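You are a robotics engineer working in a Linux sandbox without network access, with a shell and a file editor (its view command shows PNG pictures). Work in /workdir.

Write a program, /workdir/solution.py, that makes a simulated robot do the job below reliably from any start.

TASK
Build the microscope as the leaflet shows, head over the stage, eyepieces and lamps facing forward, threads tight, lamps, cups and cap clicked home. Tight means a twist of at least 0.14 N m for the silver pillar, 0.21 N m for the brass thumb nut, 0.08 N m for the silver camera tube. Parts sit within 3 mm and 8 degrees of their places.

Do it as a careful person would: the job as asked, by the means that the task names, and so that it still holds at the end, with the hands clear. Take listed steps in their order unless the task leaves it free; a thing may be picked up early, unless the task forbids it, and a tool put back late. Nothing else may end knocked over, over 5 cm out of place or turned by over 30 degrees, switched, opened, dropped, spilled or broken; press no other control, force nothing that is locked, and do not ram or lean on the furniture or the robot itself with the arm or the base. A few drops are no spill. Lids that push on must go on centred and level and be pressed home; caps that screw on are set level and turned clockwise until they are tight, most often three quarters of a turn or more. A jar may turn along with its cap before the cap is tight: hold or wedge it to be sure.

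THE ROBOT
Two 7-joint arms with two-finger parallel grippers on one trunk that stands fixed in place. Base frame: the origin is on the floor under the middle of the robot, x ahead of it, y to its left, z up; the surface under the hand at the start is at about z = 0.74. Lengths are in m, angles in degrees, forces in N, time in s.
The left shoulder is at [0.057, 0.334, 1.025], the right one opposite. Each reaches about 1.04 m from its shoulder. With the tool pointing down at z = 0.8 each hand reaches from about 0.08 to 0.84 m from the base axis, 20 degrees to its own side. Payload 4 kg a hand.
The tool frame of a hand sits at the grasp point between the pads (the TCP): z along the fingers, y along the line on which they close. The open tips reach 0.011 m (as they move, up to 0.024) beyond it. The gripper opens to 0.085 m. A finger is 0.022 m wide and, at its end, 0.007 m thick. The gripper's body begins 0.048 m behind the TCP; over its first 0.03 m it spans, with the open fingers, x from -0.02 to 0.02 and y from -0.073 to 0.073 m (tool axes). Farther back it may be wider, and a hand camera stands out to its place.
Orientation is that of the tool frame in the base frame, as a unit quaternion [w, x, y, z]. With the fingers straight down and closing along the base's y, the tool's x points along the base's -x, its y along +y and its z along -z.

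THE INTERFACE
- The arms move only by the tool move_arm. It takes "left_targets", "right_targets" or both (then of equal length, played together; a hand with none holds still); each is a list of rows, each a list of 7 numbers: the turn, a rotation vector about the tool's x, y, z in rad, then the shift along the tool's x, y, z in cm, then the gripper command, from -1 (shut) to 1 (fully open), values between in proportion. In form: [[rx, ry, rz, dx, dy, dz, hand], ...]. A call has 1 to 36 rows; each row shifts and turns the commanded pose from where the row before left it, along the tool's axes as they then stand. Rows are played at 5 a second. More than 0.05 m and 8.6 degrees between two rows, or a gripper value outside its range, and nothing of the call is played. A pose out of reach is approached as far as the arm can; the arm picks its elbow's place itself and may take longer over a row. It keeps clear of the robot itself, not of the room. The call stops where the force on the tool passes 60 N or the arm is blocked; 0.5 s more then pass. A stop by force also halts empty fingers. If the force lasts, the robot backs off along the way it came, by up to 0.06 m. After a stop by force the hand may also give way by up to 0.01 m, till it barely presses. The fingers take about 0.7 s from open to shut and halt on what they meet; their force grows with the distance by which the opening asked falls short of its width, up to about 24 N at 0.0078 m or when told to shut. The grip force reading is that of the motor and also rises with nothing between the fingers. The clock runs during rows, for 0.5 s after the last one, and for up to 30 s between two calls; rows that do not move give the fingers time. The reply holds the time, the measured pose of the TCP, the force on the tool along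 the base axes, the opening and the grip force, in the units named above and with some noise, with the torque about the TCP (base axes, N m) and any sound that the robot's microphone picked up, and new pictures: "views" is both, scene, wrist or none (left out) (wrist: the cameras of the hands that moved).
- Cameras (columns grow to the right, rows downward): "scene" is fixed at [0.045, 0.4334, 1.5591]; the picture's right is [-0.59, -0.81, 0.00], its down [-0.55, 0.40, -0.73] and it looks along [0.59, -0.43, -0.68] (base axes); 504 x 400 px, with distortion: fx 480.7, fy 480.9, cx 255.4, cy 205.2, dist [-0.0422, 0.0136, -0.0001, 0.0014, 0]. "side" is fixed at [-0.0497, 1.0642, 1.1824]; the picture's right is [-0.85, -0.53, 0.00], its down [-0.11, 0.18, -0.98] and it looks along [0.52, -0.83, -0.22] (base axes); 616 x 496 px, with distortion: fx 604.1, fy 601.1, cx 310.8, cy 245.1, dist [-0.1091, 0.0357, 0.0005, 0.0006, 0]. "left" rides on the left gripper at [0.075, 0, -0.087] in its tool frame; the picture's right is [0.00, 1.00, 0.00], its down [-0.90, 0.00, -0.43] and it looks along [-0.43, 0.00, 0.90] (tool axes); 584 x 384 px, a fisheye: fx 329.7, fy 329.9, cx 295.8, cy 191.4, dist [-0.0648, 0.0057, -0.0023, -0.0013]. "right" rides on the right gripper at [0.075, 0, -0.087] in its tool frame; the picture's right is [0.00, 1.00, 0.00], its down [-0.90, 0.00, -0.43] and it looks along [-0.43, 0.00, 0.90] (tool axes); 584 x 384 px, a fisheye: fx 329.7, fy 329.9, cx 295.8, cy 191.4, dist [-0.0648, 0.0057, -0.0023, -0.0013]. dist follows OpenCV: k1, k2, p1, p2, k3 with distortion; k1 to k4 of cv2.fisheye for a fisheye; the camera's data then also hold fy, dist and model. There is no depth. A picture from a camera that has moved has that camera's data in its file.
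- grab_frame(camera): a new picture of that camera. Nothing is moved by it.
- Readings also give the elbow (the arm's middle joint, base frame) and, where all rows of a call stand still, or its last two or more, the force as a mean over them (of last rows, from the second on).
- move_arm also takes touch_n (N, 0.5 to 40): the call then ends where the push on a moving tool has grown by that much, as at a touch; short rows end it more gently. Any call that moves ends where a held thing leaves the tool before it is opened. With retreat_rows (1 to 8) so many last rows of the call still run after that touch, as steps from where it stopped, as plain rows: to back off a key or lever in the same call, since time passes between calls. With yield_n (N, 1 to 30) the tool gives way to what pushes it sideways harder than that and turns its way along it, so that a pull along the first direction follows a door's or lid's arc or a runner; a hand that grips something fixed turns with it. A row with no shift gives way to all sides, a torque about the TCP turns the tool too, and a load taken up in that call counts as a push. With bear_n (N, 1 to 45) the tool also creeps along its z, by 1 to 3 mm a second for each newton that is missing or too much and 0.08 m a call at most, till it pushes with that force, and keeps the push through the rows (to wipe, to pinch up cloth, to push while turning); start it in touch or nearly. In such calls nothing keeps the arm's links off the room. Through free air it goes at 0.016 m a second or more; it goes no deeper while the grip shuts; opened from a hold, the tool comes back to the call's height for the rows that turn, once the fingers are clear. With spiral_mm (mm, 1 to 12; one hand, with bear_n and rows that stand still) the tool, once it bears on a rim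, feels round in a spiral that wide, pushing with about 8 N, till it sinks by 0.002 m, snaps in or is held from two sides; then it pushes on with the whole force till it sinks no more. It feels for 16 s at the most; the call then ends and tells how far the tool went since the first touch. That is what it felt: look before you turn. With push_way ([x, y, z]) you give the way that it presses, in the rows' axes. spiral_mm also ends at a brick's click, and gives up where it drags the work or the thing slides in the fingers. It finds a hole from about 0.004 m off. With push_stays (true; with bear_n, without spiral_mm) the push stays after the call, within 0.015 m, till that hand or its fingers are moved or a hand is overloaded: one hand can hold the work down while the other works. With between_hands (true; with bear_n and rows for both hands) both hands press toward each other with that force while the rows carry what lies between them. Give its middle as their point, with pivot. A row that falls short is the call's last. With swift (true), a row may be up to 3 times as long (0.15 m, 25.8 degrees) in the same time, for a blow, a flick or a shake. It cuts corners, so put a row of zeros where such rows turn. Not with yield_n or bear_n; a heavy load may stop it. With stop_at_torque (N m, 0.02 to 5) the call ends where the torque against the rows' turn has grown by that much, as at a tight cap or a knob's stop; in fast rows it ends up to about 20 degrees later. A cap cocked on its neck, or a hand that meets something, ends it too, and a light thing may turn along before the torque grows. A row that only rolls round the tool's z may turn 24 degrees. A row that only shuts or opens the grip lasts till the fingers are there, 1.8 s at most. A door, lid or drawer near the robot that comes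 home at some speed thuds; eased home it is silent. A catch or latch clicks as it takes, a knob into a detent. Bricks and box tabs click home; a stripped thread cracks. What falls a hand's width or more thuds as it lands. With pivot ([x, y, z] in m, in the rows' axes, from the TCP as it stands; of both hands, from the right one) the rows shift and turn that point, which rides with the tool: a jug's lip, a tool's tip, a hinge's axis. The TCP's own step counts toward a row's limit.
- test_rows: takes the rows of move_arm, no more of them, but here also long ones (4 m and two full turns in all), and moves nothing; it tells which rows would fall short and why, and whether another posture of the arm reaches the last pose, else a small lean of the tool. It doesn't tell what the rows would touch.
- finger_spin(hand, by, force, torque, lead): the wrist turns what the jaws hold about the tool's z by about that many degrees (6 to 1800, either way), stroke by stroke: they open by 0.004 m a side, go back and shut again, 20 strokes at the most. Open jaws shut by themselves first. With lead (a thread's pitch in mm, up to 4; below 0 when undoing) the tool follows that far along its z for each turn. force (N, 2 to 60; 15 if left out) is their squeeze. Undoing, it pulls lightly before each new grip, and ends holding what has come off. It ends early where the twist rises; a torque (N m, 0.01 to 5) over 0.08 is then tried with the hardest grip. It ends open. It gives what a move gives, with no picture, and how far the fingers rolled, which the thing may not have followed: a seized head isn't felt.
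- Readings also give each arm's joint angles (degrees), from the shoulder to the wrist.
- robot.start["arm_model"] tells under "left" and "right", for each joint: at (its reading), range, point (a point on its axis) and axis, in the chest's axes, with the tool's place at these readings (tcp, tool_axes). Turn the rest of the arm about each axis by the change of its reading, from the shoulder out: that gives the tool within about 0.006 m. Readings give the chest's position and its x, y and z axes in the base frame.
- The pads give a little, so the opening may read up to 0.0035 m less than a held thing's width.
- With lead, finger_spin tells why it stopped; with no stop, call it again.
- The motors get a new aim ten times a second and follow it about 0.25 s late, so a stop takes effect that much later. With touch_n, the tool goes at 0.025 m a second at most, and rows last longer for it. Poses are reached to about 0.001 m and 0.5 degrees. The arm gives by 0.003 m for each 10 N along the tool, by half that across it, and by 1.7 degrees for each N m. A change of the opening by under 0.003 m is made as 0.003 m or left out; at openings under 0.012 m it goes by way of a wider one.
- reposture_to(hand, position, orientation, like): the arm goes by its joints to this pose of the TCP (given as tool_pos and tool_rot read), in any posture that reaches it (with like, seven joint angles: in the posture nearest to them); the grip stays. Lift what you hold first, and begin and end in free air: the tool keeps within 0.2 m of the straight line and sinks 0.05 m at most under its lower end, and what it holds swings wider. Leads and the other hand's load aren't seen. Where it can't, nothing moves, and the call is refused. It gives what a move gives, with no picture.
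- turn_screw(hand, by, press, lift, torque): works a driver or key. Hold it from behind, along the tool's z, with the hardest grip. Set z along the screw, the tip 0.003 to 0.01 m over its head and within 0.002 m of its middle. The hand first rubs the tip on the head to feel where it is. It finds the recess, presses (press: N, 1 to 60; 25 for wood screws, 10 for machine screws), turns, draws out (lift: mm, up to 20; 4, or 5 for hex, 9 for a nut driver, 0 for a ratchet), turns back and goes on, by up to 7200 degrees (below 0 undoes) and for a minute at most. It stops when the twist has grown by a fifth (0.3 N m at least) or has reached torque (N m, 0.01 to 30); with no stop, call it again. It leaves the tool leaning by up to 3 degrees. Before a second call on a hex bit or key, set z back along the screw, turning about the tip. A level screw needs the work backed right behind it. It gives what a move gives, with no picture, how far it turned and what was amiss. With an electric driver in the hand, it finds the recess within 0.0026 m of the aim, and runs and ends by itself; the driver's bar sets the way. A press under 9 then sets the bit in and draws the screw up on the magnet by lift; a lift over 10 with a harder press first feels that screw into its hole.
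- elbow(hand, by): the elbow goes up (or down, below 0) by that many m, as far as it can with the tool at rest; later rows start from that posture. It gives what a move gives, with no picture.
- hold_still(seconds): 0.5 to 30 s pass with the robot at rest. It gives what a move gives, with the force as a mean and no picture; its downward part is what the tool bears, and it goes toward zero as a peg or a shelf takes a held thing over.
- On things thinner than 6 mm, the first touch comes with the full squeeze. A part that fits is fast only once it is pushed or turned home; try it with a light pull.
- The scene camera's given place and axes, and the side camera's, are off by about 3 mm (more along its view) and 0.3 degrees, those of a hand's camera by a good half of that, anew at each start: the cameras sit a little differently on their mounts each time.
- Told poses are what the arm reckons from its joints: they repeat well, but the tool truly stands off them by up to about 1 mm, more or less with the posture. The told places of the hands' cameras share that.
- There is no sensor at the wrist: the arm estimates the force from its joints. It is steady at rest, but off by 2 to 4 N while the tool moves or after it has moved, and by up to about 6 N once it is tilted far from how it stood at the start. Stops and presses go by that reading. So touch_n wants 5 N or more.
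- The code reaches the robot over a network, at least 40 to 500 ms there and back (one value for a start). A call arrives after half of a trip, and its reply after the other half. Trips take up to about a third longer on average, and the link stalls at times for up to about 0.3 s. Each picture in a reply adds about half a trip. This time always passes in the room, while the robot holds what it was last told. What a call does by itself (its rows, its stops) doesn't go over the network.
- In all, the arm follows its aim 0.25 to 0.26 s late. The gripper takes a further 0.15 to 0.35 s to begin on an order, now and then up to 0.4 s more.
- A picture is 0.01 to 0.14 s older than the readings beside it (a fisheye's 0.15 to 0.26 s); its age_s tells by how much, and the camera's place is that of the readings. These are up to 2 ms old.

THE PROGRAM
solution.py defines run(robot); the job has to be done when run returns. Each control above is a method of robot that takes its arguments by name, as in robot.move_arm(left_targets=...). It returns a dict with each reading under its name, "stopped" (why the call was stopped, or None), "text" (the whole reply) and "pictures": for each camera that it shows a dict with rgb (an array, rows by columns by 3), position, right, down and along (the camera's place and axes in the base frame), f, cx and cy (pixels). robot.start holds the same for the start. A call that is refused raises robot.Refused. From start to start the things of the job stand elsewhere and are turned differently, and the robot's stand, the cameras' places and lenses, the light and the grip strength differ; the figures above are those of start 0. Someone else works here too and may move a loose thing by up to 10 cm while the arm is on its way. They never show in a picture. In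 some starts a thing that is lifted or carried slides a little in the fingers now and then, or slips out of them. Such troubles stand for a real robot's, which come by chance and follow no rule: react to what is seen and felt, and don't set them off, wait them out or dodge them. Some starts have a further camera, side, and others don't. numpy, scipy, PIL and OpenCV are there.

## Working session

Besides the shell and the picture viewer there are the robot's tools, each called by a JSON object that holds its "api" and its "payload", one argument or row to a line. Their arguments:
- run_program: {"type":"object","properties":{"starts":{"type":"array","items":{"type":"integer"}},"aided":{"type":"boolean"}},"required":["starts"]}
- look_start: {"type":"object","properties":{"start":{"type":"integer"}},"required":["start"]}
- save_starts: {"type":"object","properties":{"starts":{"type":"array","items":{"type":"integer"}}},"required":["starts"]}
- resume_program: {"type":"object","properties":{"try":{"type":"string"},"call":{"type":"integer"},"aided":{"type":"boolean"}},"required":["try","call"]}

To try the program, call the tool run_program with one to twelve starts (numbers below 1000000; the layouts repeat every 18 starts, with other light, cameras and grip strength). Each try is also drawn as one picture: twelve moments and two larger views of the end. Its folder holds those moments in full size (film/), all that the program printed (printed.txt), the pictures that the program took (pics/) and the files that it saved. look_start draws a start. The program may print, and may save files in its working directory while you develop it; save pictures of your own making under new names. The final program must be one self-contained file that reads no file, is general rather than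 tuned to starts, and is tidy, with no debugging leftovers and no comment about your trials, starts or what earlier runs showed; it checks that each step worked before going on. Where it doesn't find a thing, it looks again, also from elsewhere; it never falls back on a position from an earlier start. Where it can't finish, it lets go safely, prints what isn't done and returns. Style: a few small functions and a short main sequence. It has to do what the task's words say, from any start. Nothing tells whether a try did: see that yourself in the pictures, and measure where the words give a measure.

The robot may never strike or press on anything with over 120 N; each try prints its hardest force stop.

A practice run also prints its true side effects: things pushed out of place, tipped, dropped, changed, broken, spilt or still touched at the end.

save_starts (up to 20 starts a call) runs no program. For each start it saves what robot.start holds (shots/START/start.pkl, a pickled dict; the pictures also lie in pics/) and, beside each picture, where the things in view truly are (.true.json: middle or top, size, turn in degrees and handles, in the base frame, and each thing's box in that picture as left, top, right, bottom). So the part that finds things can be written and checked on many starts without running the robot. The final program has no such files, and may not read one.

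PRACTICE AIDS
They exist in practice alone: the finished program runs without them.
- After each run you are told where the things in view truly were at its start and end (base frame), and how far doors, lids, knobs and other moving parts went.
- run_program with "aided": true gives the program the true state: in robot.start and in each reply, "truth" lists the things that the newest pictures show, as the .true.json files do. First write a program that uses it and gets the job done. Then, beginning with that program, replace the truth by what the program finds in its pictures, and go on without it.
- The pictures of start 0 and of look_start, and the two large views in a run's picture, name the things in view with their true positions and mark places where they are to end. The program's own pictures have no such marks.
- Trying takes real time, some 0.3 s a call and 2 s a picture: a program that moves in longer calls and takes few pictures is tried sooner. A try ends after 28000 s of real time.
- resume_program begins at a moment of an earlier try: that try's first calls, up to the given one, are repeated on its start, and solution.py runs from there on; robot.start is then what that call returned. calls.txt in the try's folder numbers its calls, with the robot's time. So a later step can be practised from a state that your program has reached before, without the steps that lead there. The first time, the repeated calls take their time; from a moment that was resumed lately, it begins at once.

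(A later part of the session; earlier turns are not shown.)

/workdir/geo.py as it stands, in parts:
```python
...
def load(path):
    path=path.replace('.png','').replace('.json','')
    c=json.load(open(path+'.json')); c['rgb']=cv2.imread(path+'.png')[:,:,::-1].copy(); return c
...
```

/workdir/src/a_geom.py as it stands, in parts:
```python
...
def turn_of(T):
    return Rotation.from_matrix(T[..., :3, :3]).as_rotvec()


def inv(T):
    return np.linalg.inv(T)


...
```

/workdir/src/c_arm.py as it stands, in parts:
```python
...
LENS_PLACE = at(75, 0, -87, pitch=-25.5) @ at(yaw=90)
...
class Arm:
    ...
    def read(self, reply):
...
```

{"api": "run_program", "payload": {
  "starts": [0,1,2,3,5,6,7,8,10,12,14,16],
  "aided": true
}}

```text
start 0: the program ran to its end; ended at 128 s after 84 calls; force stops 0; side effects: none; picture: runs/019_start0/film.png
truly, at the start (base frame, m): microscope base middle [0.501, -0.031, 0.761], turned 93.0 degrees; black stage plate middle [0.65, -0.223, 0.759], turned -71.0 degrees; stage clip middle [0.716, -0.184, 0.768], turned -71.0 degrees; stage clip middle [0.732, -0.232, 0.768], turned -71.0 degrees; blue spacer sleeve middle [0.744, 0.355, 0.787], turned 81.0 degrees; red thrust ring middle [0.674, -0.294, 0.758], turned -71.0 degrees; focus arm middle [0.608, 0.17, 0.765], turned 76.0 degrees; steel washer middle [0.696, -0.36, 0.757], turned -71.0 degrees; microscope head middle [0.588, 0.334, 0.818], turned 48.0 degrees; green eyepiece camera middle [0.5, -0.282, 0.766], turned 91.0 degrees; eyepiece middle [0.734, -0.087, 0.765], turned 110.0 degrees; eyepiece middle [0.542, -0.188, 0.765], turned 4.0 degrees; spot lamp middle [0.76, -0.285, 0.805], turned -71.0 degrees; spot lamp middle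 [0.78, -0.342, 0.805], turned -71.0 degrees; silver pillar middle [0.704, 0.032, 0.837], turned -125.0 degrees; brass thumb nut middle [0.565, -0.395, 0.747], turned 177.0 degrees
truly, at the end (base frame, m): microscope base middle [0.501, -0.031, 0.761], turned 93.0 degrees; black stage plate middle [0.65, -0.223, 0.759], turned -71.0 degrees; stage clip middle [0.716, -0.184, 0.768], turned -71.0 degrees; stage clip middle [0.732, -0.232, 0.768], turned -71.0 degrees; blue spacer sleeve middle [0.744, 0.355, 0.787], turned 81.0 degrees; red thrust ring middle [0.674, -0.294, 0.758], turned -71.0 degrees; focus arm middle [0.608, 0.17, 0.765], turned 76.0 degrees; steel washer middle [0.696, -0.36, 0.757], turned -71.0 degrees; microscope head middle [0.588, 0.334, 0.818], turned 48.0 degrees; green eyepiece camera middle [0.5, -0.282, 0.766], turned 91.0 degrees; eyepiece middle [0.734, -0.087, 0.765], turned 110.0 degrees; eyepiece middle [0.542, -0.188, 0.765], turned 4.0 degrees; spot lamp middle [0.76, -0.285, 0.805], turned -71.0 degrees; spot lamp middle [0.78, -0.342, 0.805], turned -71.0 degrees; silver pillar middle [0.704, 0.032, 0.837], turned -125.0 degrees; brass thumb nut middle [0.565, -0.395, 0.747], turned 177.0 degrees

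start 1: the program ran to its end; ended at 160 s after 81 calls; force stops 0; side effects: none; picture: runs/019_start1/film.png
truly, at the start (base frame, m): microscope base middle [0.633, -0.082, 0.761], turned -88.0 degrees; black stage plate middle [0.652, -0.241, 0.759], turned -95.0 degrees; stage clip middle [0.728, -0.233, 0.768], turned -95.0 degrees; stage clip middle [0.724, -0.282, 0.768], turned -95.0 degrees; blue spacer sleeve middle [0.65, 0.203, 0.787], turned 1.0 degrees; red thrust ring middle [0.646, -0.316, 0.758], turned -95.0 degrees; focus arm middle [0.538, 0.099, 0.765], turned -105.0 degrees; steel washer middle [0.64, -0.385, 0.757], turned -95.0 degrees; microscope head middle [0.712, 0.324, 0.818], turned -105.0 degrees; green eyepiece camera middle [0.481, -0.286, 0.766], turned 138.0 degrees; eyepiece middle [0.557, -0.458, 0.765], turned -97.0 degrees; eyepiece middle [0.466, -0.137, 0.765], turned -163.0 degrees; spot lamp middle [0.728, -0.343, 0.805], turned -95.0 degrees; spot lamp middle [0.723, -0.403, 0.805], turned -95.0 degrees; silver pillar middle [0.738, 0.073, 0.837], turned -71.0 degrees; brass thumb nut middle [0.454, -0.193, 0.747], turned -75.0 degrees
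truly, at the end (base frame, m): microscope base middle [0.633, -0.082, 0.761], turned -88.0 degrees; black stage plate middle [0.652, -0.241, 0.759], turned -95.0 degrees; stage clip middle [0.728, -0.233, 0.768], turned -95.0 degrees; stage clip middle [0.724, -0.282, 0.768], turned -95.0 degrees; blue spacer sleeve middle [0.65, 0.203, 0.787], turned 1.0 degrees; red thrust ring middle [0.646, -0.316, 0.758], turned -95.0 degrees; focus arm middle [0.538, 0.099, 0.765], turned -105.0 degrees; steel washer middle [0.64, -0.385, 0.757], turned -95.0 degrees; microscope head middle [0.712, 0.324, 0.818], turned -105.0 degrees; green eyepiece camera middle [0.481, -0.286, 0.766], turned 138.0 degrees; eyepiece middle [0.557, -0.458, 0.765], turned -97.0 degrees; eyepiece middle [0.466, -0.137, 0.765], turned -163.0 degrees; spot lamp middle [0.728, -0.343, 0.805], turned -95.0 degrees; spot lamp middle [0.723, -0.403, 0.805], turned -95.0 degrees; silver pillar middle [0.738, 0.073, 0.837], turned -71.0 degrees; brass thumb nut middle [0.454, -0.193, 0.747], turned -75.0 degrees

start 2: the program ran to its end; ended at 133 s after 83 calls; force stops 0; side effects: none; picture: runs/019_start2/film.png
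truly, at the start (base frame, m): microscope base middle [0.606, 0.093, 0.761], turned -89.0 degrees; black stage plate middle [0.642, -0.125, 0.759], turned -78.0 degrees; stage clip middle [0.713, -0.094, 0.768], turned -78.0 degrees; stage clip middle [0.723, -0.143, 0.768], turned -78.0 degrees; blue spacer sleeve middle [0.791, 0.332, 0.787], turned 92.0 degrees; red thrust ring middle [0.658, -0.198, 0.758], turned -78.0 degrees; focus arm middle [0.597, 0.242, 0.765], turned -86.0 degrees; steel washer middle [0.673, -0.266, 0.757], turned -78.0 degrees; microscope head middle [0.627, 0.383, 0.818], turned -80.0 degrees; green eyepiece camera middle [0.455, -0.212, 0.766], turned -12.0 degrees; eyepiece middle [0.796, 0.072, 0.765], turned 19.0 degrees; eyepiece middle [0.831, -0.234, 0.765], turned 114.0 degrees; spot lamp middle [0.745, -0.2, 0.805], turned -78.0 degrees; spot lamp middle [0.758, -0.258, 0.805], turned -78.0 degrees; silver pillar middle [0.779, 0.21, 0.837], turned -79.0 degrees; brass thumb nut middle [0.525, -0.049, 0.747], turned 158.0 degrees
truly, at the end (base frame, m): microscope base middle [0.606, 0.093, 0.761], turned -89.0 degrees; black stage plate middle [0.642, -0.125, 0.759], turned -78.0 degrees; stage clip middle [0.713, -0.094, 0.768], turned -78.0 degrees; stage clip middle [0.723, -0.143, 0.768], turned -78.0 degrees; blue spacer sleeve middle [0.791, 0.332, 0.787], turned 92.0 degrees; red thrust ring middle [0.658, -0.198, 0.758], turned -78.0 degrees; focus arm middle [0.597, 0.242, 0.765], turned -86.0 degrees; steel washer middle [0.673, -0.266, 0.757], turned -78.0 degrees; microscope head middle [0.627, 0.383, 0.818], turned -80.0 degrees; green eyepiece camera middle [0.455, -0.212, 0.766], turned -12.0 degrees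; eyepiece middle [0.796, 0.072, 0.765], turned 19.0 degrees; eyepiece middle [0.831, -0.234, 0.765], turned 114.0 degrees; spot lamp middle [0.745, -0.2, 0.805], turned -78.0 degrees; spot lamp middle [0.758, -0.258, 0.805], turned -78.0 degrees; silver pillar middle [0.779, 0.21, 0.837], turned -79.0 degrees; brass thumb nut middle [0.525, -0.049, 0.747], turned 158.0 degrees

start 3: the program ran to its end; ended at 123 s after 82 calls; force stops 0; side effects: none; picture: runs/019_start3/film.png
truly, at the start (base frame, m): microscope base middle [0.608, 0.005, 0.761], turned -94.0 degrees; black stage plate middle [0.666, -0.176, 0.759], turned -90.0 degrees; stage clip middle [0.741, -0.161, 0.768], turned -90.0 degrees; stage clip middle [0.741, -0.211, 0.768], turned -90.0 degrees; blue spacer sleeve middle [0.87, 0.197, 0.787], turned -118.0 degrees; red thrust ring middle [0.666, -0.251, 0.758], turned -90.0 degrees; focus arm middle [0.57, 0.198, 0.765], turned -89.0 degrees; steel washer middle [0.666, -0.321, 0.757], turned -90.0 degrees; microscope head middle [0.465, 0.313, 0.818], turned -114.0 degrees; green eyepiece camera middle [0.454, -0.406, 0.766], turned -113.0 degrees; eyepiece middle [0.585, -0.507, 0.765], turned -40.0 degrees; eyepiece middle [0.496, -0.28, 0.765], turned -111.0 degrees; spot lamp middle [0.751, -0.271, 0.805], turned -90.0 degrees; spot lamp middle [0.751, -0.331, 0.805], turned -90.0 degrees; silver pillar middle [0.731, 0.182, 0.837], turned -74.0 degrees; brass thumb nut middle [0.761, -0.477, 0.747], turned -7.0 degrees
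truly, at the end (base frame, m): microscope base middle [0.608, 0.005, 0.761], turned -94.0 degrees; black stage plate middle [0.666, -0.176, 0.759], turned -90.0 degrees; stage clip middle [0.741, -0.161, 0.768], turned -90.0 degrees; stage clip middle [0.741, -0.211, 0.768], turned -90.0 degrees; blue spacer sleeve middle [0.87, 0.197, 0.787], turned -118.0 degrees; red thrust ring middle [0.666, -0.251, 0.758], turned -90.0 degrees; focus arm middle [0.57, 0.198, 0.765], turned -89.0 degrees; steel washer middle [0.666, -0.321, 0.757], turned -90.0 degrees; microscope head middle [0.465, 0.313, 0.818], turned -114.0 degrees; green eyepiece camera middle [0.454, -0.406, 0.766], turned -113.0 degrees; eyepiece middle [0.585, -0.507, 0.765], turned -40.0 degrees; eyepiece middle [0.496, -0.28, 0.765], turned -111.0 degrees; spot lamp middle [0.751, -0.271, 0.805], turned -90.0 degrees; spot lamp middle [0.751, -0.331, 0.805], turned -90.0 degrees; silver pillar middle [0.731, 0.182, 0.837], turned -74.0 degrees; brass thumb nut middle [0.761, -0.477, 0.747], turned -7.0 degrees

start 5: the program ran to its end; ended at 132 s after 85 calls; force stops 0; side effects: none; picture: runs/019_start5/film.png
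truly, at the start (base frame, m): microscope base middle [0.598, 0.088, 0.761], turned -84.0 degrees; black stage plate middle [0.66, -0.069, 0.759], turned -91.0 degrees; stage clip middle [0.735, -0.056, 0.768], turned -91.0 degrees; stage clip middle [0.734, -0.106, 0.768], turned -91.0 degrees; blue spacer sleeve middle [0.784, 0.332, 0.787], turned 82.0 degrees; red thrust ring middle [0.658, -0.144, 0.758], turned -91.0 degrees; focus arm middle [0.626, 0.25, 0.765], turned -97.0 degrees; steel washer middle [0.656, -0.214, 0.757], turned -91.0 degrees; microscope head middle [0.444, 0.285, 0.818], turned 117.0 degrees; green eyepiece camera middle [0.397, -0.246, 0.766], turned -112.0 degrees; eyepiece middle [0.547, -0.227, 0.765], turned -8.0 degrees; eyepiece middle [0.356, 0.017, 0.765], turned -149.0 degrees; spot lamp middle [0.742, -0.166, 0.805], turned -91.0 degrees; spot lamp middle [0.741, -0.226, 0.805], turned -91.0 degrees; silver pillar middle [0.784, 0.23, 0.837], turned -95.0 degrees; brass thumb nut middle [0.614, -0.315, 0.747], turned 84.0 degrees
truly, at the end (base frame, m): microscope base middle [0.598, 0.088, 0.761], turned -84.0 degrees; black stage plate middle [0.66, -0.069, 0.759], turned -91.0 degrees; stage clip middle [0.735, -0.056, 0.768], turned -91.0 degrees; stage clip middle [0.734, -0.106, 0.768], turned -91.0 degrees; blue spacer sleeve middle [0.784, 0.332, 0.787], turned 82.0 degrees; red thrust ring middle [0.658, -0.144, 0.758], turned -91.0 degrees; focus arm middle [0.626, 0.25, 0.765], turned -97.0 degrees; steel washer middle [0.656, -0.214, 0.757], turned -91.0 degrees; microscope head middle [0.444, 0.285, 0.818], turned 117.0 degrees; green eyepiece camera middle [0.397, -0.246, 0.766], turned -112.0 degrees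; eyepiece middle [0.547, -0.227, 0.765], turned -8.0 degrees; eyepiece middle [0.356, 0.017, 0.765], turned -149.0 degrees; spot lamp middle [0.742, -0.166, 0.805], turned -91.0 degrees; spot lamp middle [0.741, -0.226, 0.805], turned -91.0 degrees; silver pillar middle [0.784, 0.23, 0.837], turned -95.0 degrees; brass thumb nut middle [0.614, -0.315, 0.747], turned 84.0 degrees

start 6: the program ran to its end; ended at 136 s after 85 calls; force stops 0; side effects: none; picture: runs/019_start6/film.png
truly, at the start (base frame, m): microscope base middle [0.567, -0.135, 0.761], turned 92.0 degrees; black stage plate middle [0.653, -0.287, 0.759], turned -90.0 degrees; stage clip middle [0.728, -0.271, 0.768], turned -90.0 degrees; stage clip middle [0.729, -0.321, 0.768], turned -90.0 degrees; blue spacer sleeve middle [0.429, 0.108, 0.787], turned -137.0 degrees; red thrust ring middle [0.654, -0.362, 0.758], turned -90.0 degrees; focus arm middle [0.577, 0.021, 0.765], turned -96.0 degrees; steel washer middle [0.654, -0.432, 0.757], turned -90.0 degrees; microscope head middle [0.643, 0.167, 0.818], turned -157.0 degrees; green eyepiece camera middle [0.74, -0.529, 0.766], turned -39.0 degrees; eyepiece middle [0.416, -0.288, 0.765], turned 59.0 degrees; eyepiece middle [0.464, -0.356, 0.765], turned -146.0 degrees; spot lamp middle [0.739, -0.381, 0.805], turned -90.0 degrees; spot lamp middle [0.739, -0.441, 0.805], turned -90.0 degrees; silver pillar middle [0.738, -0.041, 0.837], turned -84.0 degrees; brass thumb nut middle [0.8, -0.134, 0.747], turned -179.0 degrees
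truly, at the end (base frame, m): microscope base middle [0.567, -0.135, 0.761], turned 92.0 degrees; black stage plate middle [0.653, -0.287, 0.759], turned -90.0 degrees; stage clip middle [0.728, -0.271, 0.768], turned -90.0 degrees; stage clip middle [0.729, -0.321, 0.768], turned -90.0 degrees; blue spacer sleeve middle [0.429, 0.108, 0.787], turned -137.0 degrees; red thrust ring middle [0.654, -0.362, 0.758], turned -90.0 degrees; focus arm middle [0.577, 0.021, 0.765], turned -96.0 degrees; steel washer middle [0.654, -0.432, 0.757], turned -90.0 degrees; microscope head middle [0.643, 0.167, 0.818], turned -157.0 degrees; green eyepiece camera middle [0.74, -0.529, 0.766], turned -39.0 degrees; eyepiece middle [0.416, -0.288, 0.765], turned 59.0 degrees; eyepiece middle [0.464, -0.356, 0.765], turned -146.0 degrees; spot lamp middle [0.739, -0.381, 0.805], turned -90.0 degrees; spot lamp middle [0.739, -0.441, 0.805], turned -90.0 degrees; silver pillar middle [0.738, -0.041, 0.837], turned -84.0 degrees; brass thumb nut middle [0.8, -0.134, 0.747], turned -179.0 degrees

start 7: the program ran to its end; ended at 166 s after 95 calls; force stops 0; side effects: none; picture: runs/019_start7/film.png
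truly, at the start (base frame, m): microscope base middle [0.635, -0.13, 0.761], turned -92.0 degrees; black stage plate middle [0.666, -0.295, 0.759], turned -84.0 degrees; stage clip middle [0.739, -0.272, 0.768], turned -84.0 degrees; stage clip middle [0.745, -0.322, 0.768], turned -84.0 degrees; blue spacer sleeve middle [0.697, 0.149, 0.787], turned 5.0 degrees; red thrust ring middle [0.674, -0.37, 0.758], turned -84.0 degrees; focus arm middle [0.562, 0.032, 0.765], turned -90.0 degrees; steel washer middle [0.682, -0.439, 0.757], turned -84.0 degrees; microscope head middle [0.563, 0.167, 0.818], turned 104.0 degrees; green eyepiece camera middle [0.528, -0.411, 0.766], turned -99.0 degrees; eyepiece middle [0.519, -0.257, 0.765], turned -167.0 degrees; eyepiece middle [0.368, -0.451, 0.765], turned 151.0 degrees; spot lamp middle [0.761, -0.38, 0.805], turned -84.0 degrees; spot lamp middle [0.768, -0.44, 0.805], turned -84.0 degrees; silver pillar middle [0.784, 0.073, 0.837], turned -82.0 degrees; brass thumb nut middle [0.791, -0.101, 0.747], turned 3.0 degrees
truly, at the end (base frame, m): microscope base middle [0.635, -0.13, 0.761], turned -92.0 degrees; black stage plate middle [0.666, -0.295, 0.759], turned -84.0 degrees; stage clip middle [0.739, -0.272, 0.768], turned -84.0 degrees; stage clip middle [0.745, -0.322, 0.768], turned -84.0 degrees; blue spacer sleeve middle [0.697, 0.149, 0.787], turned 5.0 degrees; red thrust ring middle [0.674, -0.37, 0.758], turned -84.0 degrees; focus arm middle [0.562, 0.032, 0.765], turned -90.0 degrees; steel washer middle [0.682, -0.439, 0.757], turned -84.0 degrees; microscope head middle [0.563, 0.167, 0.818], turned 104.0 degrees; green eyepiece camera middle [0.528, -0.411, 0.766], turned -99.0 degrees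; eyepiece middle [0.519, -0.257, 0.765], turned -167.0 degrees; eyepiece middle [0.368, -0.451, 0.765], turned 151.0 degrees; spot lamp middle [0.761, -0.38, 0.805], turned -84.0 degrees; spot lamp middle [0.768, -0.44, 0.805], turned -84.0 degrees; silver pillar middle [0.784, 0.073, 0.837], turned -82.0 degrees; brass thumb nut middle [0.791, -0.101, 0.747], turned 3.0 degrees

start 8: the program ran to its end; ended at 136 s after 81 calls; force stops 0; side effects: none; picture: runs/019_start8/film.png
truly, at the start (base frame, m): microscope base middle [0.555, -0.113, 0.761], turned -81.0 degrees; black stage plate middle [0.663, -0.29, 0.759], turned -90.0 degrees; stage clip middle [0.738, -0.275, 0.768], turned -90.0 degrees; stage clip middle [0.738, -0.325, 0.768], turned -90.0 degrees; blue spacer sleeve middle [0.715, 0.283, 0.787], turned -164.0 degrees; red thrust ring middle [0.663, -0.365, 0.758], turned -90.0 degrees; focus arm middle [0.642, 0.055, 0.765], turned 89.0 degrees; steel washer middle [0.663, -0.435, 0.757], turned -90.0 degrees; microscope head middle [0.531, 0.172, 0.818], turned 70.0 degrees; green eyepiece camera middle [0.563, -0.45, 0.766], turned -161.0 degrees; eyepiece middle [0.655, -0.523, 0.765], turned 155.0 degrees; eyepiece middle [0.813, -0.346, 0.765], turned -10.0 degrees; spot lamp middle [0.748, -0.385, 0.805], turned -90.0 degrees; spot lamp middle [0.748, -0.445, 0.805], turned -90.0 degrees; silver pillar middle [0.787, 0.063, 0.837], turned -82.0 degrees; brass thumb nut middle [0.761, -0.152, 0.747], turned 49.0 degrees
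truly, at the end (base frame, m): microscope base middle [0.555, -0.113, 0.761], turned -81.0 degrees; black stage plate middle [0.663, -0.29, 0.759], turned -90.0 degrees; stage clip middle [0.738, -0.275, 0.768], turned -90.0 degrees; stage clip middle [0.738, -0.325, 0.768], turned -90.0 degrees; blue spacer sleeve middle [0.715, 0.283, 0.787], turned -164.0 degrees; red thrust ring middle [0.663, -0.365, 0.758], turned -90.0 degrees; focus arm middle [0.642, 0.055, 0.765], turned 89.0 degrees; steel washer middle [0.663, -0.435, 0.757], turned -90.0 degrees; microscope head middle [0.531, 0.172, 0.818], turned 70.0 degrees; green eyepiece camera middle [0.563, -0.45, 0.766], turned -161.0 degrees; eyepiece middle [0.655, -0.523, 0.765], turned 155.0 degrees; eyepiece middle [0.813, -0.346, 0.765], turned -10.0 degrees; spot lamp middle [0.748, -0.385, 0.805], turned -90.0 degrees; spot lamp middle [0.748, -0.445, 0.805], turned -90.0 degrees; silver pillar middle [0.787, 0.063, 0.837], turned -82.0 degrees; brass thumb nut middle [0.761, -0.152, 0.747], turned 49.0 degrees

start 10: the program ran to its end; ended at 118 s after 80 calls; force stops 0; side effects: none; picture: runs/019_start10/film.png
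truly, at the start (base frame, m): microscope base middle [0.611, 0.042, 0.761], turned -87.0 degrees; black stage plate middle [0.607, -0.152, 0.759], turned -90.0 degrees; stage clip middle [0.682, -0.137, 0.768], turned -90.0 degrees; stage clip middle [0.682, -0.187, 0.768], turned -90.0 degrees; blue spacer sleeve middle [0.788, 0.115, 0.787], turned 71.0 degrees; red thrust ring middle [0.607, -0.227, 0.758], turned -90.0 degrees; focus arm middle [0.598, 0.224, 0.765], turned -91.0 degrees; steel washer middle [0.607, -0.297, 0.757], turned -90.0 degrees; microscope head middle [0.425, 0.252, 0.818], turned 173.0 degrees; green eyepiece camera middle [0.647, -0.409, 0.766], turned 21.0 degrees; eyepiece middle [0.889, -0.279, 0.765], turned 20.0 degrees; eyepiece middle [0.764, -0.39, 0.765], turned -171.0 degrees; spot lamp middle [0.692, -0.247, 0.805], turned -90.0 degrees; spot lamp middle [0.692, -0.307, 0.805], turned -90.0 degrees; silver pillar middle [0.741, 0.186, 0.837], turned -87.0 degrees; brass thumb nut middle [0.786, -0.053, 0.747], turned -38.0 degrees
truly, at the end (base frame, m): microscope base middle [0.611, 0.042, 0.761], turned -87.0 degrees; black stage plate middle [0.607, -0.152, 0.759], turned -90.0 degrees; stage clip middle [0.682, -0.137, 0.768], turned -90.0 degrees; stage clip middle [0.682, -0.187, 0.768], turned -90.0 degrees; blue spacer sleeve middle [0.788, 0.115, 0.787], turned 71.0 degrees; red thrust ring middle [0.607, -0.227, 0.758], turned -90.0 degrees; focus arm middle [0.598, 0.224, 0.765], turned -91.0 degrees; steel washer middle [0.607, -0.297, 0.757], turned -90.0 degrees; microscope head middle [0.425, 0.252, 0.818], turned 173.0 degrees; green eyepiece camera middle [0.647, -0.409, 0.766], turned 21.0 degrees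; eyepiece middle [0.889, -0.279, 0.765], turned 20.0 degrees; eyepiece middle [0.764, -0.39, 0.765], turned -171.0 degrees; spot lamp middle [0.692, -0.247, 0.805], turned -90.0 degrees; spot lamp middle [0.692, -0.307, 0.805], turned -90.0 degrees; silver pillar middle [0.741, 0.186, 0.837], turned -87.0 degrees; brass thumb nut middle [0.786, -0.053, 0.747], turned -38.0 degrees

start 12: the program ran to its end; ended at 143 s after 86 calls; force stops 0; side effects: none; picture: runs/019_start12/film.png
truly, at the start (base frame, m): microscope base middle [0.592, -0.094, 0.761], turned -87.0 degrees; black stage plate middle [0.658, -0.252, 0.759], turned -90.0 degrees; stage clip middle [0.734, -0.237, 0.768], turned -90.0 degrees; stage clip middle [0.734, -0.287, 0.768], turned -90.0 degrees; blue spacer sleeve middle [0.703, 0.176, 0.787], turned -121.0 degrees; red thrust ring middle [0.658, -0.327, 0.758], turned -90.0 degrees; focus arm middle [0.61, 0.055, 0.765], turned -90.0 degrees; steel washer middle [0.658, -0.397, 0.757], turned -90.0 degrees; microscope head middle [0.828, 0.128, 0.818], turned 8.0 degrees; green eyepiece camera middle [0.835, -0.501, 0.766], turned -112.0 degrees; eyepiece middle [0.678, -0.492, 0.765], turned -110.0 degrees; eyepiece middle [0.573, -0.587, 0.765], turned -142.0 degrees; spot lamp middle [0.743, -0.347, 0.805], turned -90.0 degrees; spot lamp middle [0.743, -0.407, 0.805], turned -90.0 degrees; silver pillar middle [0.772, 0.0, 0.837], turned -100.0 degrees; brass thumb nut middle [0.469, -0.248, 0.747], turned 134.0 degrees
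truly, at the end (base frame, m): microscope base middle [0.592, -0.094, 0.761], turned -87.0 degrees; black stage plate middle [0.658, -0.252, 0.759], turned -90.0 degrees; stage clip middle [0.734, -0.237, 0.768], turned -90.0 degrees; stage clip middle [0.734, -0.287, 0.768], turned -90.0 degrees; blue spacer sleeve middle [0.703, 0.176, 0.787], turned -121.0 degrees; red thrust ring middle [0.658, -0.327, 0.758], turned -90.0 degrees; focus arm middle [0.61, 0.055, 0.765], turned -90.0 degrees; steel washer middle [0.658, -0.397, 0.757], turned -90.0 degrees; microscope head middle [0.828, 0.128, 0.818], turned 8.0 degrees; green eyepiece camera middle [0.835, -0.501, 0.766], turned -112.0 degrees; eyepiece middle [0.678, -0.492, 0.765], turned -110.0 degrees; eyepiece middle [0.573, -0.587, 0.765], turned -142.0 degrees; spot lamp middle [0.743, -0.347, 0.805], turned -90.0 degrees; spot lamp middle [0.743, -0.407, 0.805], turned -90.0 degrees; silver pillar middle [0.772, 0.0, 0.837], turned -100.0 degrees; brass thumb nut middle [0.469, -0.248, 0.747], turned 134.0 degrees

start 14: the program ran to its end; ended at 140 s after 86 calls; force stops 0; side effects: none; picture: runs/019_start14/film.png
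truly, at the start (base frame, m): microscope base middle [0.577, 0.1, 0.761], turned -93.0 degrees; black stage plate middle [0.617, -0.096, 0.759], turned -81.0 degrees; stage clip middle [0.689, -0.07, 0.768], turned -81.0 degrees; stage clip middle [0.697, -0.119, 0.768], turned -81.0 degrees; blue spacer sleeve middle [0.677, 0.312, 0.787], turned -171.0 degrees; red thrust ring middle [0.628, -0.17, 0.758], turned -81.0 degrees; focus arm middle [0.554, 0.26, 0.765], turned -91.0 degrees; steel washer middle [0.639, -0.24, 0.757], turned -81.0 degrees; microscope head middle [0.651, 0.424, 0.818], turned -51.0 degrees; green eyepiece camera middle [0.529, -0.225, 0.766], turned 24.0 degrees; eyepiece middle [0.607, -0.345, 0.765], turned -108.0 degrees; eyepiece middle [0.761, -0.363, 0.765], turned 21.0 degrees; spot lamp middle [0.715, -0.177, 0.805], turned -81.0 degrees; spot lamp middle [0.724, -0.237, 0.805], turned -81.0 degrees; silver pillar middle [0.752, 0.242, 0.837], turned -86.0 degrees; brass thumb nut middle [0.796, 0.157, 0.747], turned -82.0 degrees
truly, at the end (base frame, m): microscope base middle [0.577, 0.1, 0.761], turned -93.0 degrees; black stage plate middle [0.617, -0.096, 0.759], turned -81.0 degrees; stage clip middle [0.689, -0.07, 0.768], turned -81.0 degrees; stage clip middle [0.697, -0.119, 0.768], turned -81.0 degrees; blue spacer sleeve middle [0.677, 0.312, 0.787], turned -171.0 degrees; red thrust ring middle [0.628, -0.17, 0.758], turned -81.0 degrees; focus arm middle [0.554, 0.26, 0.765], turned -91.0 degrees; steel washer middle [0.639, -0.24, 0.757], turned -81.0 degrees; microscope head middle [0.651, 0.424, 0.818], turned -51.0 degrees; green eyepiece camera middle [0.529, -0.225, 0.766], turned 24.0 degrees; eyepiece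 middle [0.607, -0.345, 0.765], turned -108.0 degrees; eyepiece middle [0.761, -0.363, 0.765], turned 21.0 degrees; spot lamp middle [0.715, -0.177, 0.805], turned -81.0 degrees; spot lamp middle [0.724, -0.237, 0.805], turned -81.0 degrees; silver pillar middle [0.752, 0.242, 0.837], turned -86.0 degrees; brass thumb nut middle [0.796, 0.157, 0.747], turned -82.0 degrees

start 16: the program ran to its end; ended at 150 s after 87 calls; force stops 0; side effects: none; picture: runs/019_start16/film.png
truly, at the start (base frame, m): microscope base middle [0.603, 0.042, 0.761], turned -88.0 degrees; black stage plate middle [0.667, -0.122, 0.759], turned -89.0 degrees; stage clip middle [0.742, -0.105, 0.768], turned -89.0 degrees; stage clip middle [0.743, -0.155, 0.768], turned -89.0 degrees; blue spacer sleeve middle [0.789, -0.022, 0.787], turned 112.0 degrees; red thrust ring middle [0.669, -0.197, 0.758], turned -89.0 degrees; focus arm middle [0.641, 0.253, 0.765], turned -93.0 degrees; steel washer middle [0.67, -0.267, 0.757], turned -89.0 degrees; microscope head middle [0.46, 0.319, 0.818], turned 135.0 degrees; green eyepiece camera middle [0.574, -0.192, 0.766], turned -125.0 degrees; eyepiece middle [0.568, -0.34, 0.765], turned -61.0 degrees; eyepiece middle [0.527, -0.427, 0.765], turned 112.0 degrees; spot lamp middle [0.754, -0.215, 0.805], turned -89.0 degrees; spot lamp middle [0.755, -0.275, 0.805], turned -89.0 degrees; silver pillar middle [0.781, 0.188, 0.837], turned -91.0 degrees; brass thumb nut middle [0.431, -0.101, 0.747], turned 49.0 degrees
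truly, at the end (base frame, m): microscope base middle [0.603, 0.042, 0.761], turned -88.0 degrees; black stage plate middle [0.667, -0.122, 0.759], turned -89.0 degrees; stage clip middle [0.742, -0.105, 0.768], turned -89.0 degrees; stage clip middle [0.743, -0.155, 0.768], turned -89.0 degrees; blue spacer sleeve middle [0.789, -0.022, 0.787], turned 112.0 degrees; red thrust ring middle [0.669, -0.197, 0.758], turned -89.0 degrees; focus arm middle [0.641, 0.253, 0.765], turned -93.0 degrees; steel washer middle [0.67, -0.267, 0.757], turned -89.0 degrees; microscope head middle [0.46, 0.319, 0.818], turned 135.0 degrees; green eyepiece camera middle [0.574, -0.192, 0.766], turned -125.0 degrees; eyepiece middle [0.568, -0.34, 0.765], turned -61.0 degrees; eyepiece middle [0.527, -0.427, 0.765], turned 112.0 degrees; spot lamp middle [0.754, -0.215, 0.805], turned -89.0 degrees; spot lamp middle [0.755, -0.275, 0.805], turned -89.0 degrees; silver pillar middle [0.781, 0.188, 0.837], turned -91.0 degrees; brass thumb nut middle [0.431, -0.101, 0.747], turned 49.0 degrees
```

```bash
cd /workdir
ls runs/019_start0; python3 - <<'EOF'
import pickle,numpy as np,glob,cv2
exec(''.join(open('src/'+f).read() for f in ('a_geom.py','b_parts.py','c_arm.py')))
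np.set_printoptions(precision=2,suppress=True,linewidth=200)
for st in (0,7):
    log=pickle.load(open(f'runs/019_start{st}/log.pkl','rb'))
    for l in log[::2]:
        c=l['pic']; C=np.eye(4); C[:3,:3]=np.array([c['right'],c['down'],c['along']]).T; C[:3,3]=c['position']
        D=inv(l['T']@LENS_PLACE)@C
        print(st,l['side'][0],np.degrees(l['q']-l['pred']).round(),np.round(D[:3,3]*1000,2),np.degrees(turn_of(D)).round(2))
    print(sorted({t['name'] for l in log for t in l['truth']}))
log=pickle.load(open(f'runs/019_start7/log.pkl','rb'))
ims=[cv2.resize(l['pic']['rgb'][:,:,::-1],None,fx=.8,fy=.8,interpolation=cv2.INTER_AREA) for l in log]
cv2.imwrite('v/a.png',np.vstack([np.hstack(ims[i:i+4]) for i in range(0,16,4)]))
EOF
```

```text
calls.txt
film
film.png
log.pkl
pics
printed.txt
solution.py
0 l [ 1. -0.  1.  0. -0. -0.  1.] [ 0.42 -0.49 -1.22] [ 0.02  0.03 -0.  ]
0 l [ -4.   1. -10.  -0.   7.  -1.  -4.] [-0.61  0.44 -1.01] [-0.06  0.02  0.09]
0 l [-5.  1. -8. -0.  4. -1. -4.] [-0.03  0.54 -0.91] [-0.01 -0.07  0.04]
0 l [-2.  0. -4. -0.  3.  1. -2.] [-0.19  0.57 -0.61] [ 0.04 -0.05 -0.05]
0 r [-4.  0. -5. -0.  2.  1. -2.] [ 0.29 -0.21 -0.35] [0.03 0.03 0.09]
0 r [ 1. -0.  2.  0. -1.  0.  1.] [-0.    0.75 -0.7 ] [ 0.01  0.01 -0.01]
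0 r [-4.  1. -6. -0.  4. -1. -3.] [-0.18  0.45 -0.27] [-0.01  0.03  0.  ]
0 r [-2.  0. -3. -0.  3.  0. -2.] [ 0.01  0.76 -0.32] [-0.01 -0.01  0.07]
['black stage plate', 'blue spacer sleeve', 'brass thumb nut', 'eyepiece', 'focus arm', 'green eyepiece camera', 'microscope base', 'microscope head', 'red thrust ring', 'silver pillar', 'spot lamp', 'stage clip', 'steel washer']
7 l [ 4.  1.  6.  0. -2. -1.  2.] [-0.39 -0.26 -1.15] [ 0.12  0.   -0.12]
7 l [-2.  1. -5. -0.  4. -1. -2.] [ 0.03  0.59 -1.05] [-0.09  0.1  -0.1 ]
7 l [-4.  1. -6.  0.  3. -1. -3.] [-0.15  0.65 -0.89] [-0.09  0.01 -0.09]
7 l [-0.  0. -2. -1.  2.  1. -1.] [ 0.06  0.93 -0.55] [-0.08  0.07  0.01]
7 r [ 4.  0.  5.  0. -2. -1.  2.] [-0.36 -0.36 -0.5 ] [-0.14  0.02 -0.03]
7 r [ 3. -0.  7. -0. -5.  1.  3.] [ 0.59  0.49 -0.15] [ 0.19 -0.03 -0.16]
7 r [-3.  0. -4.  0.  2. -1. -1.] [ 0.36  0.54 -0.51] [ 0.14 -0.01 -0.08]
7 r [-0.  0.  0.  0. -0. -0.  1.] [ 0.53  0.71 -0.33] [ 0.14  0.03 -0.04]
['black stage plate', 'blue spacer sleeve', 'brass thumb nut', 'eyepiece', 'focus arm', 'green eyepiece camera', 'microscope base', 'microscope head', 'red thrust ring', 'silver pillar', 'spot lamp', 'stage clip', 'steel washer']
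```

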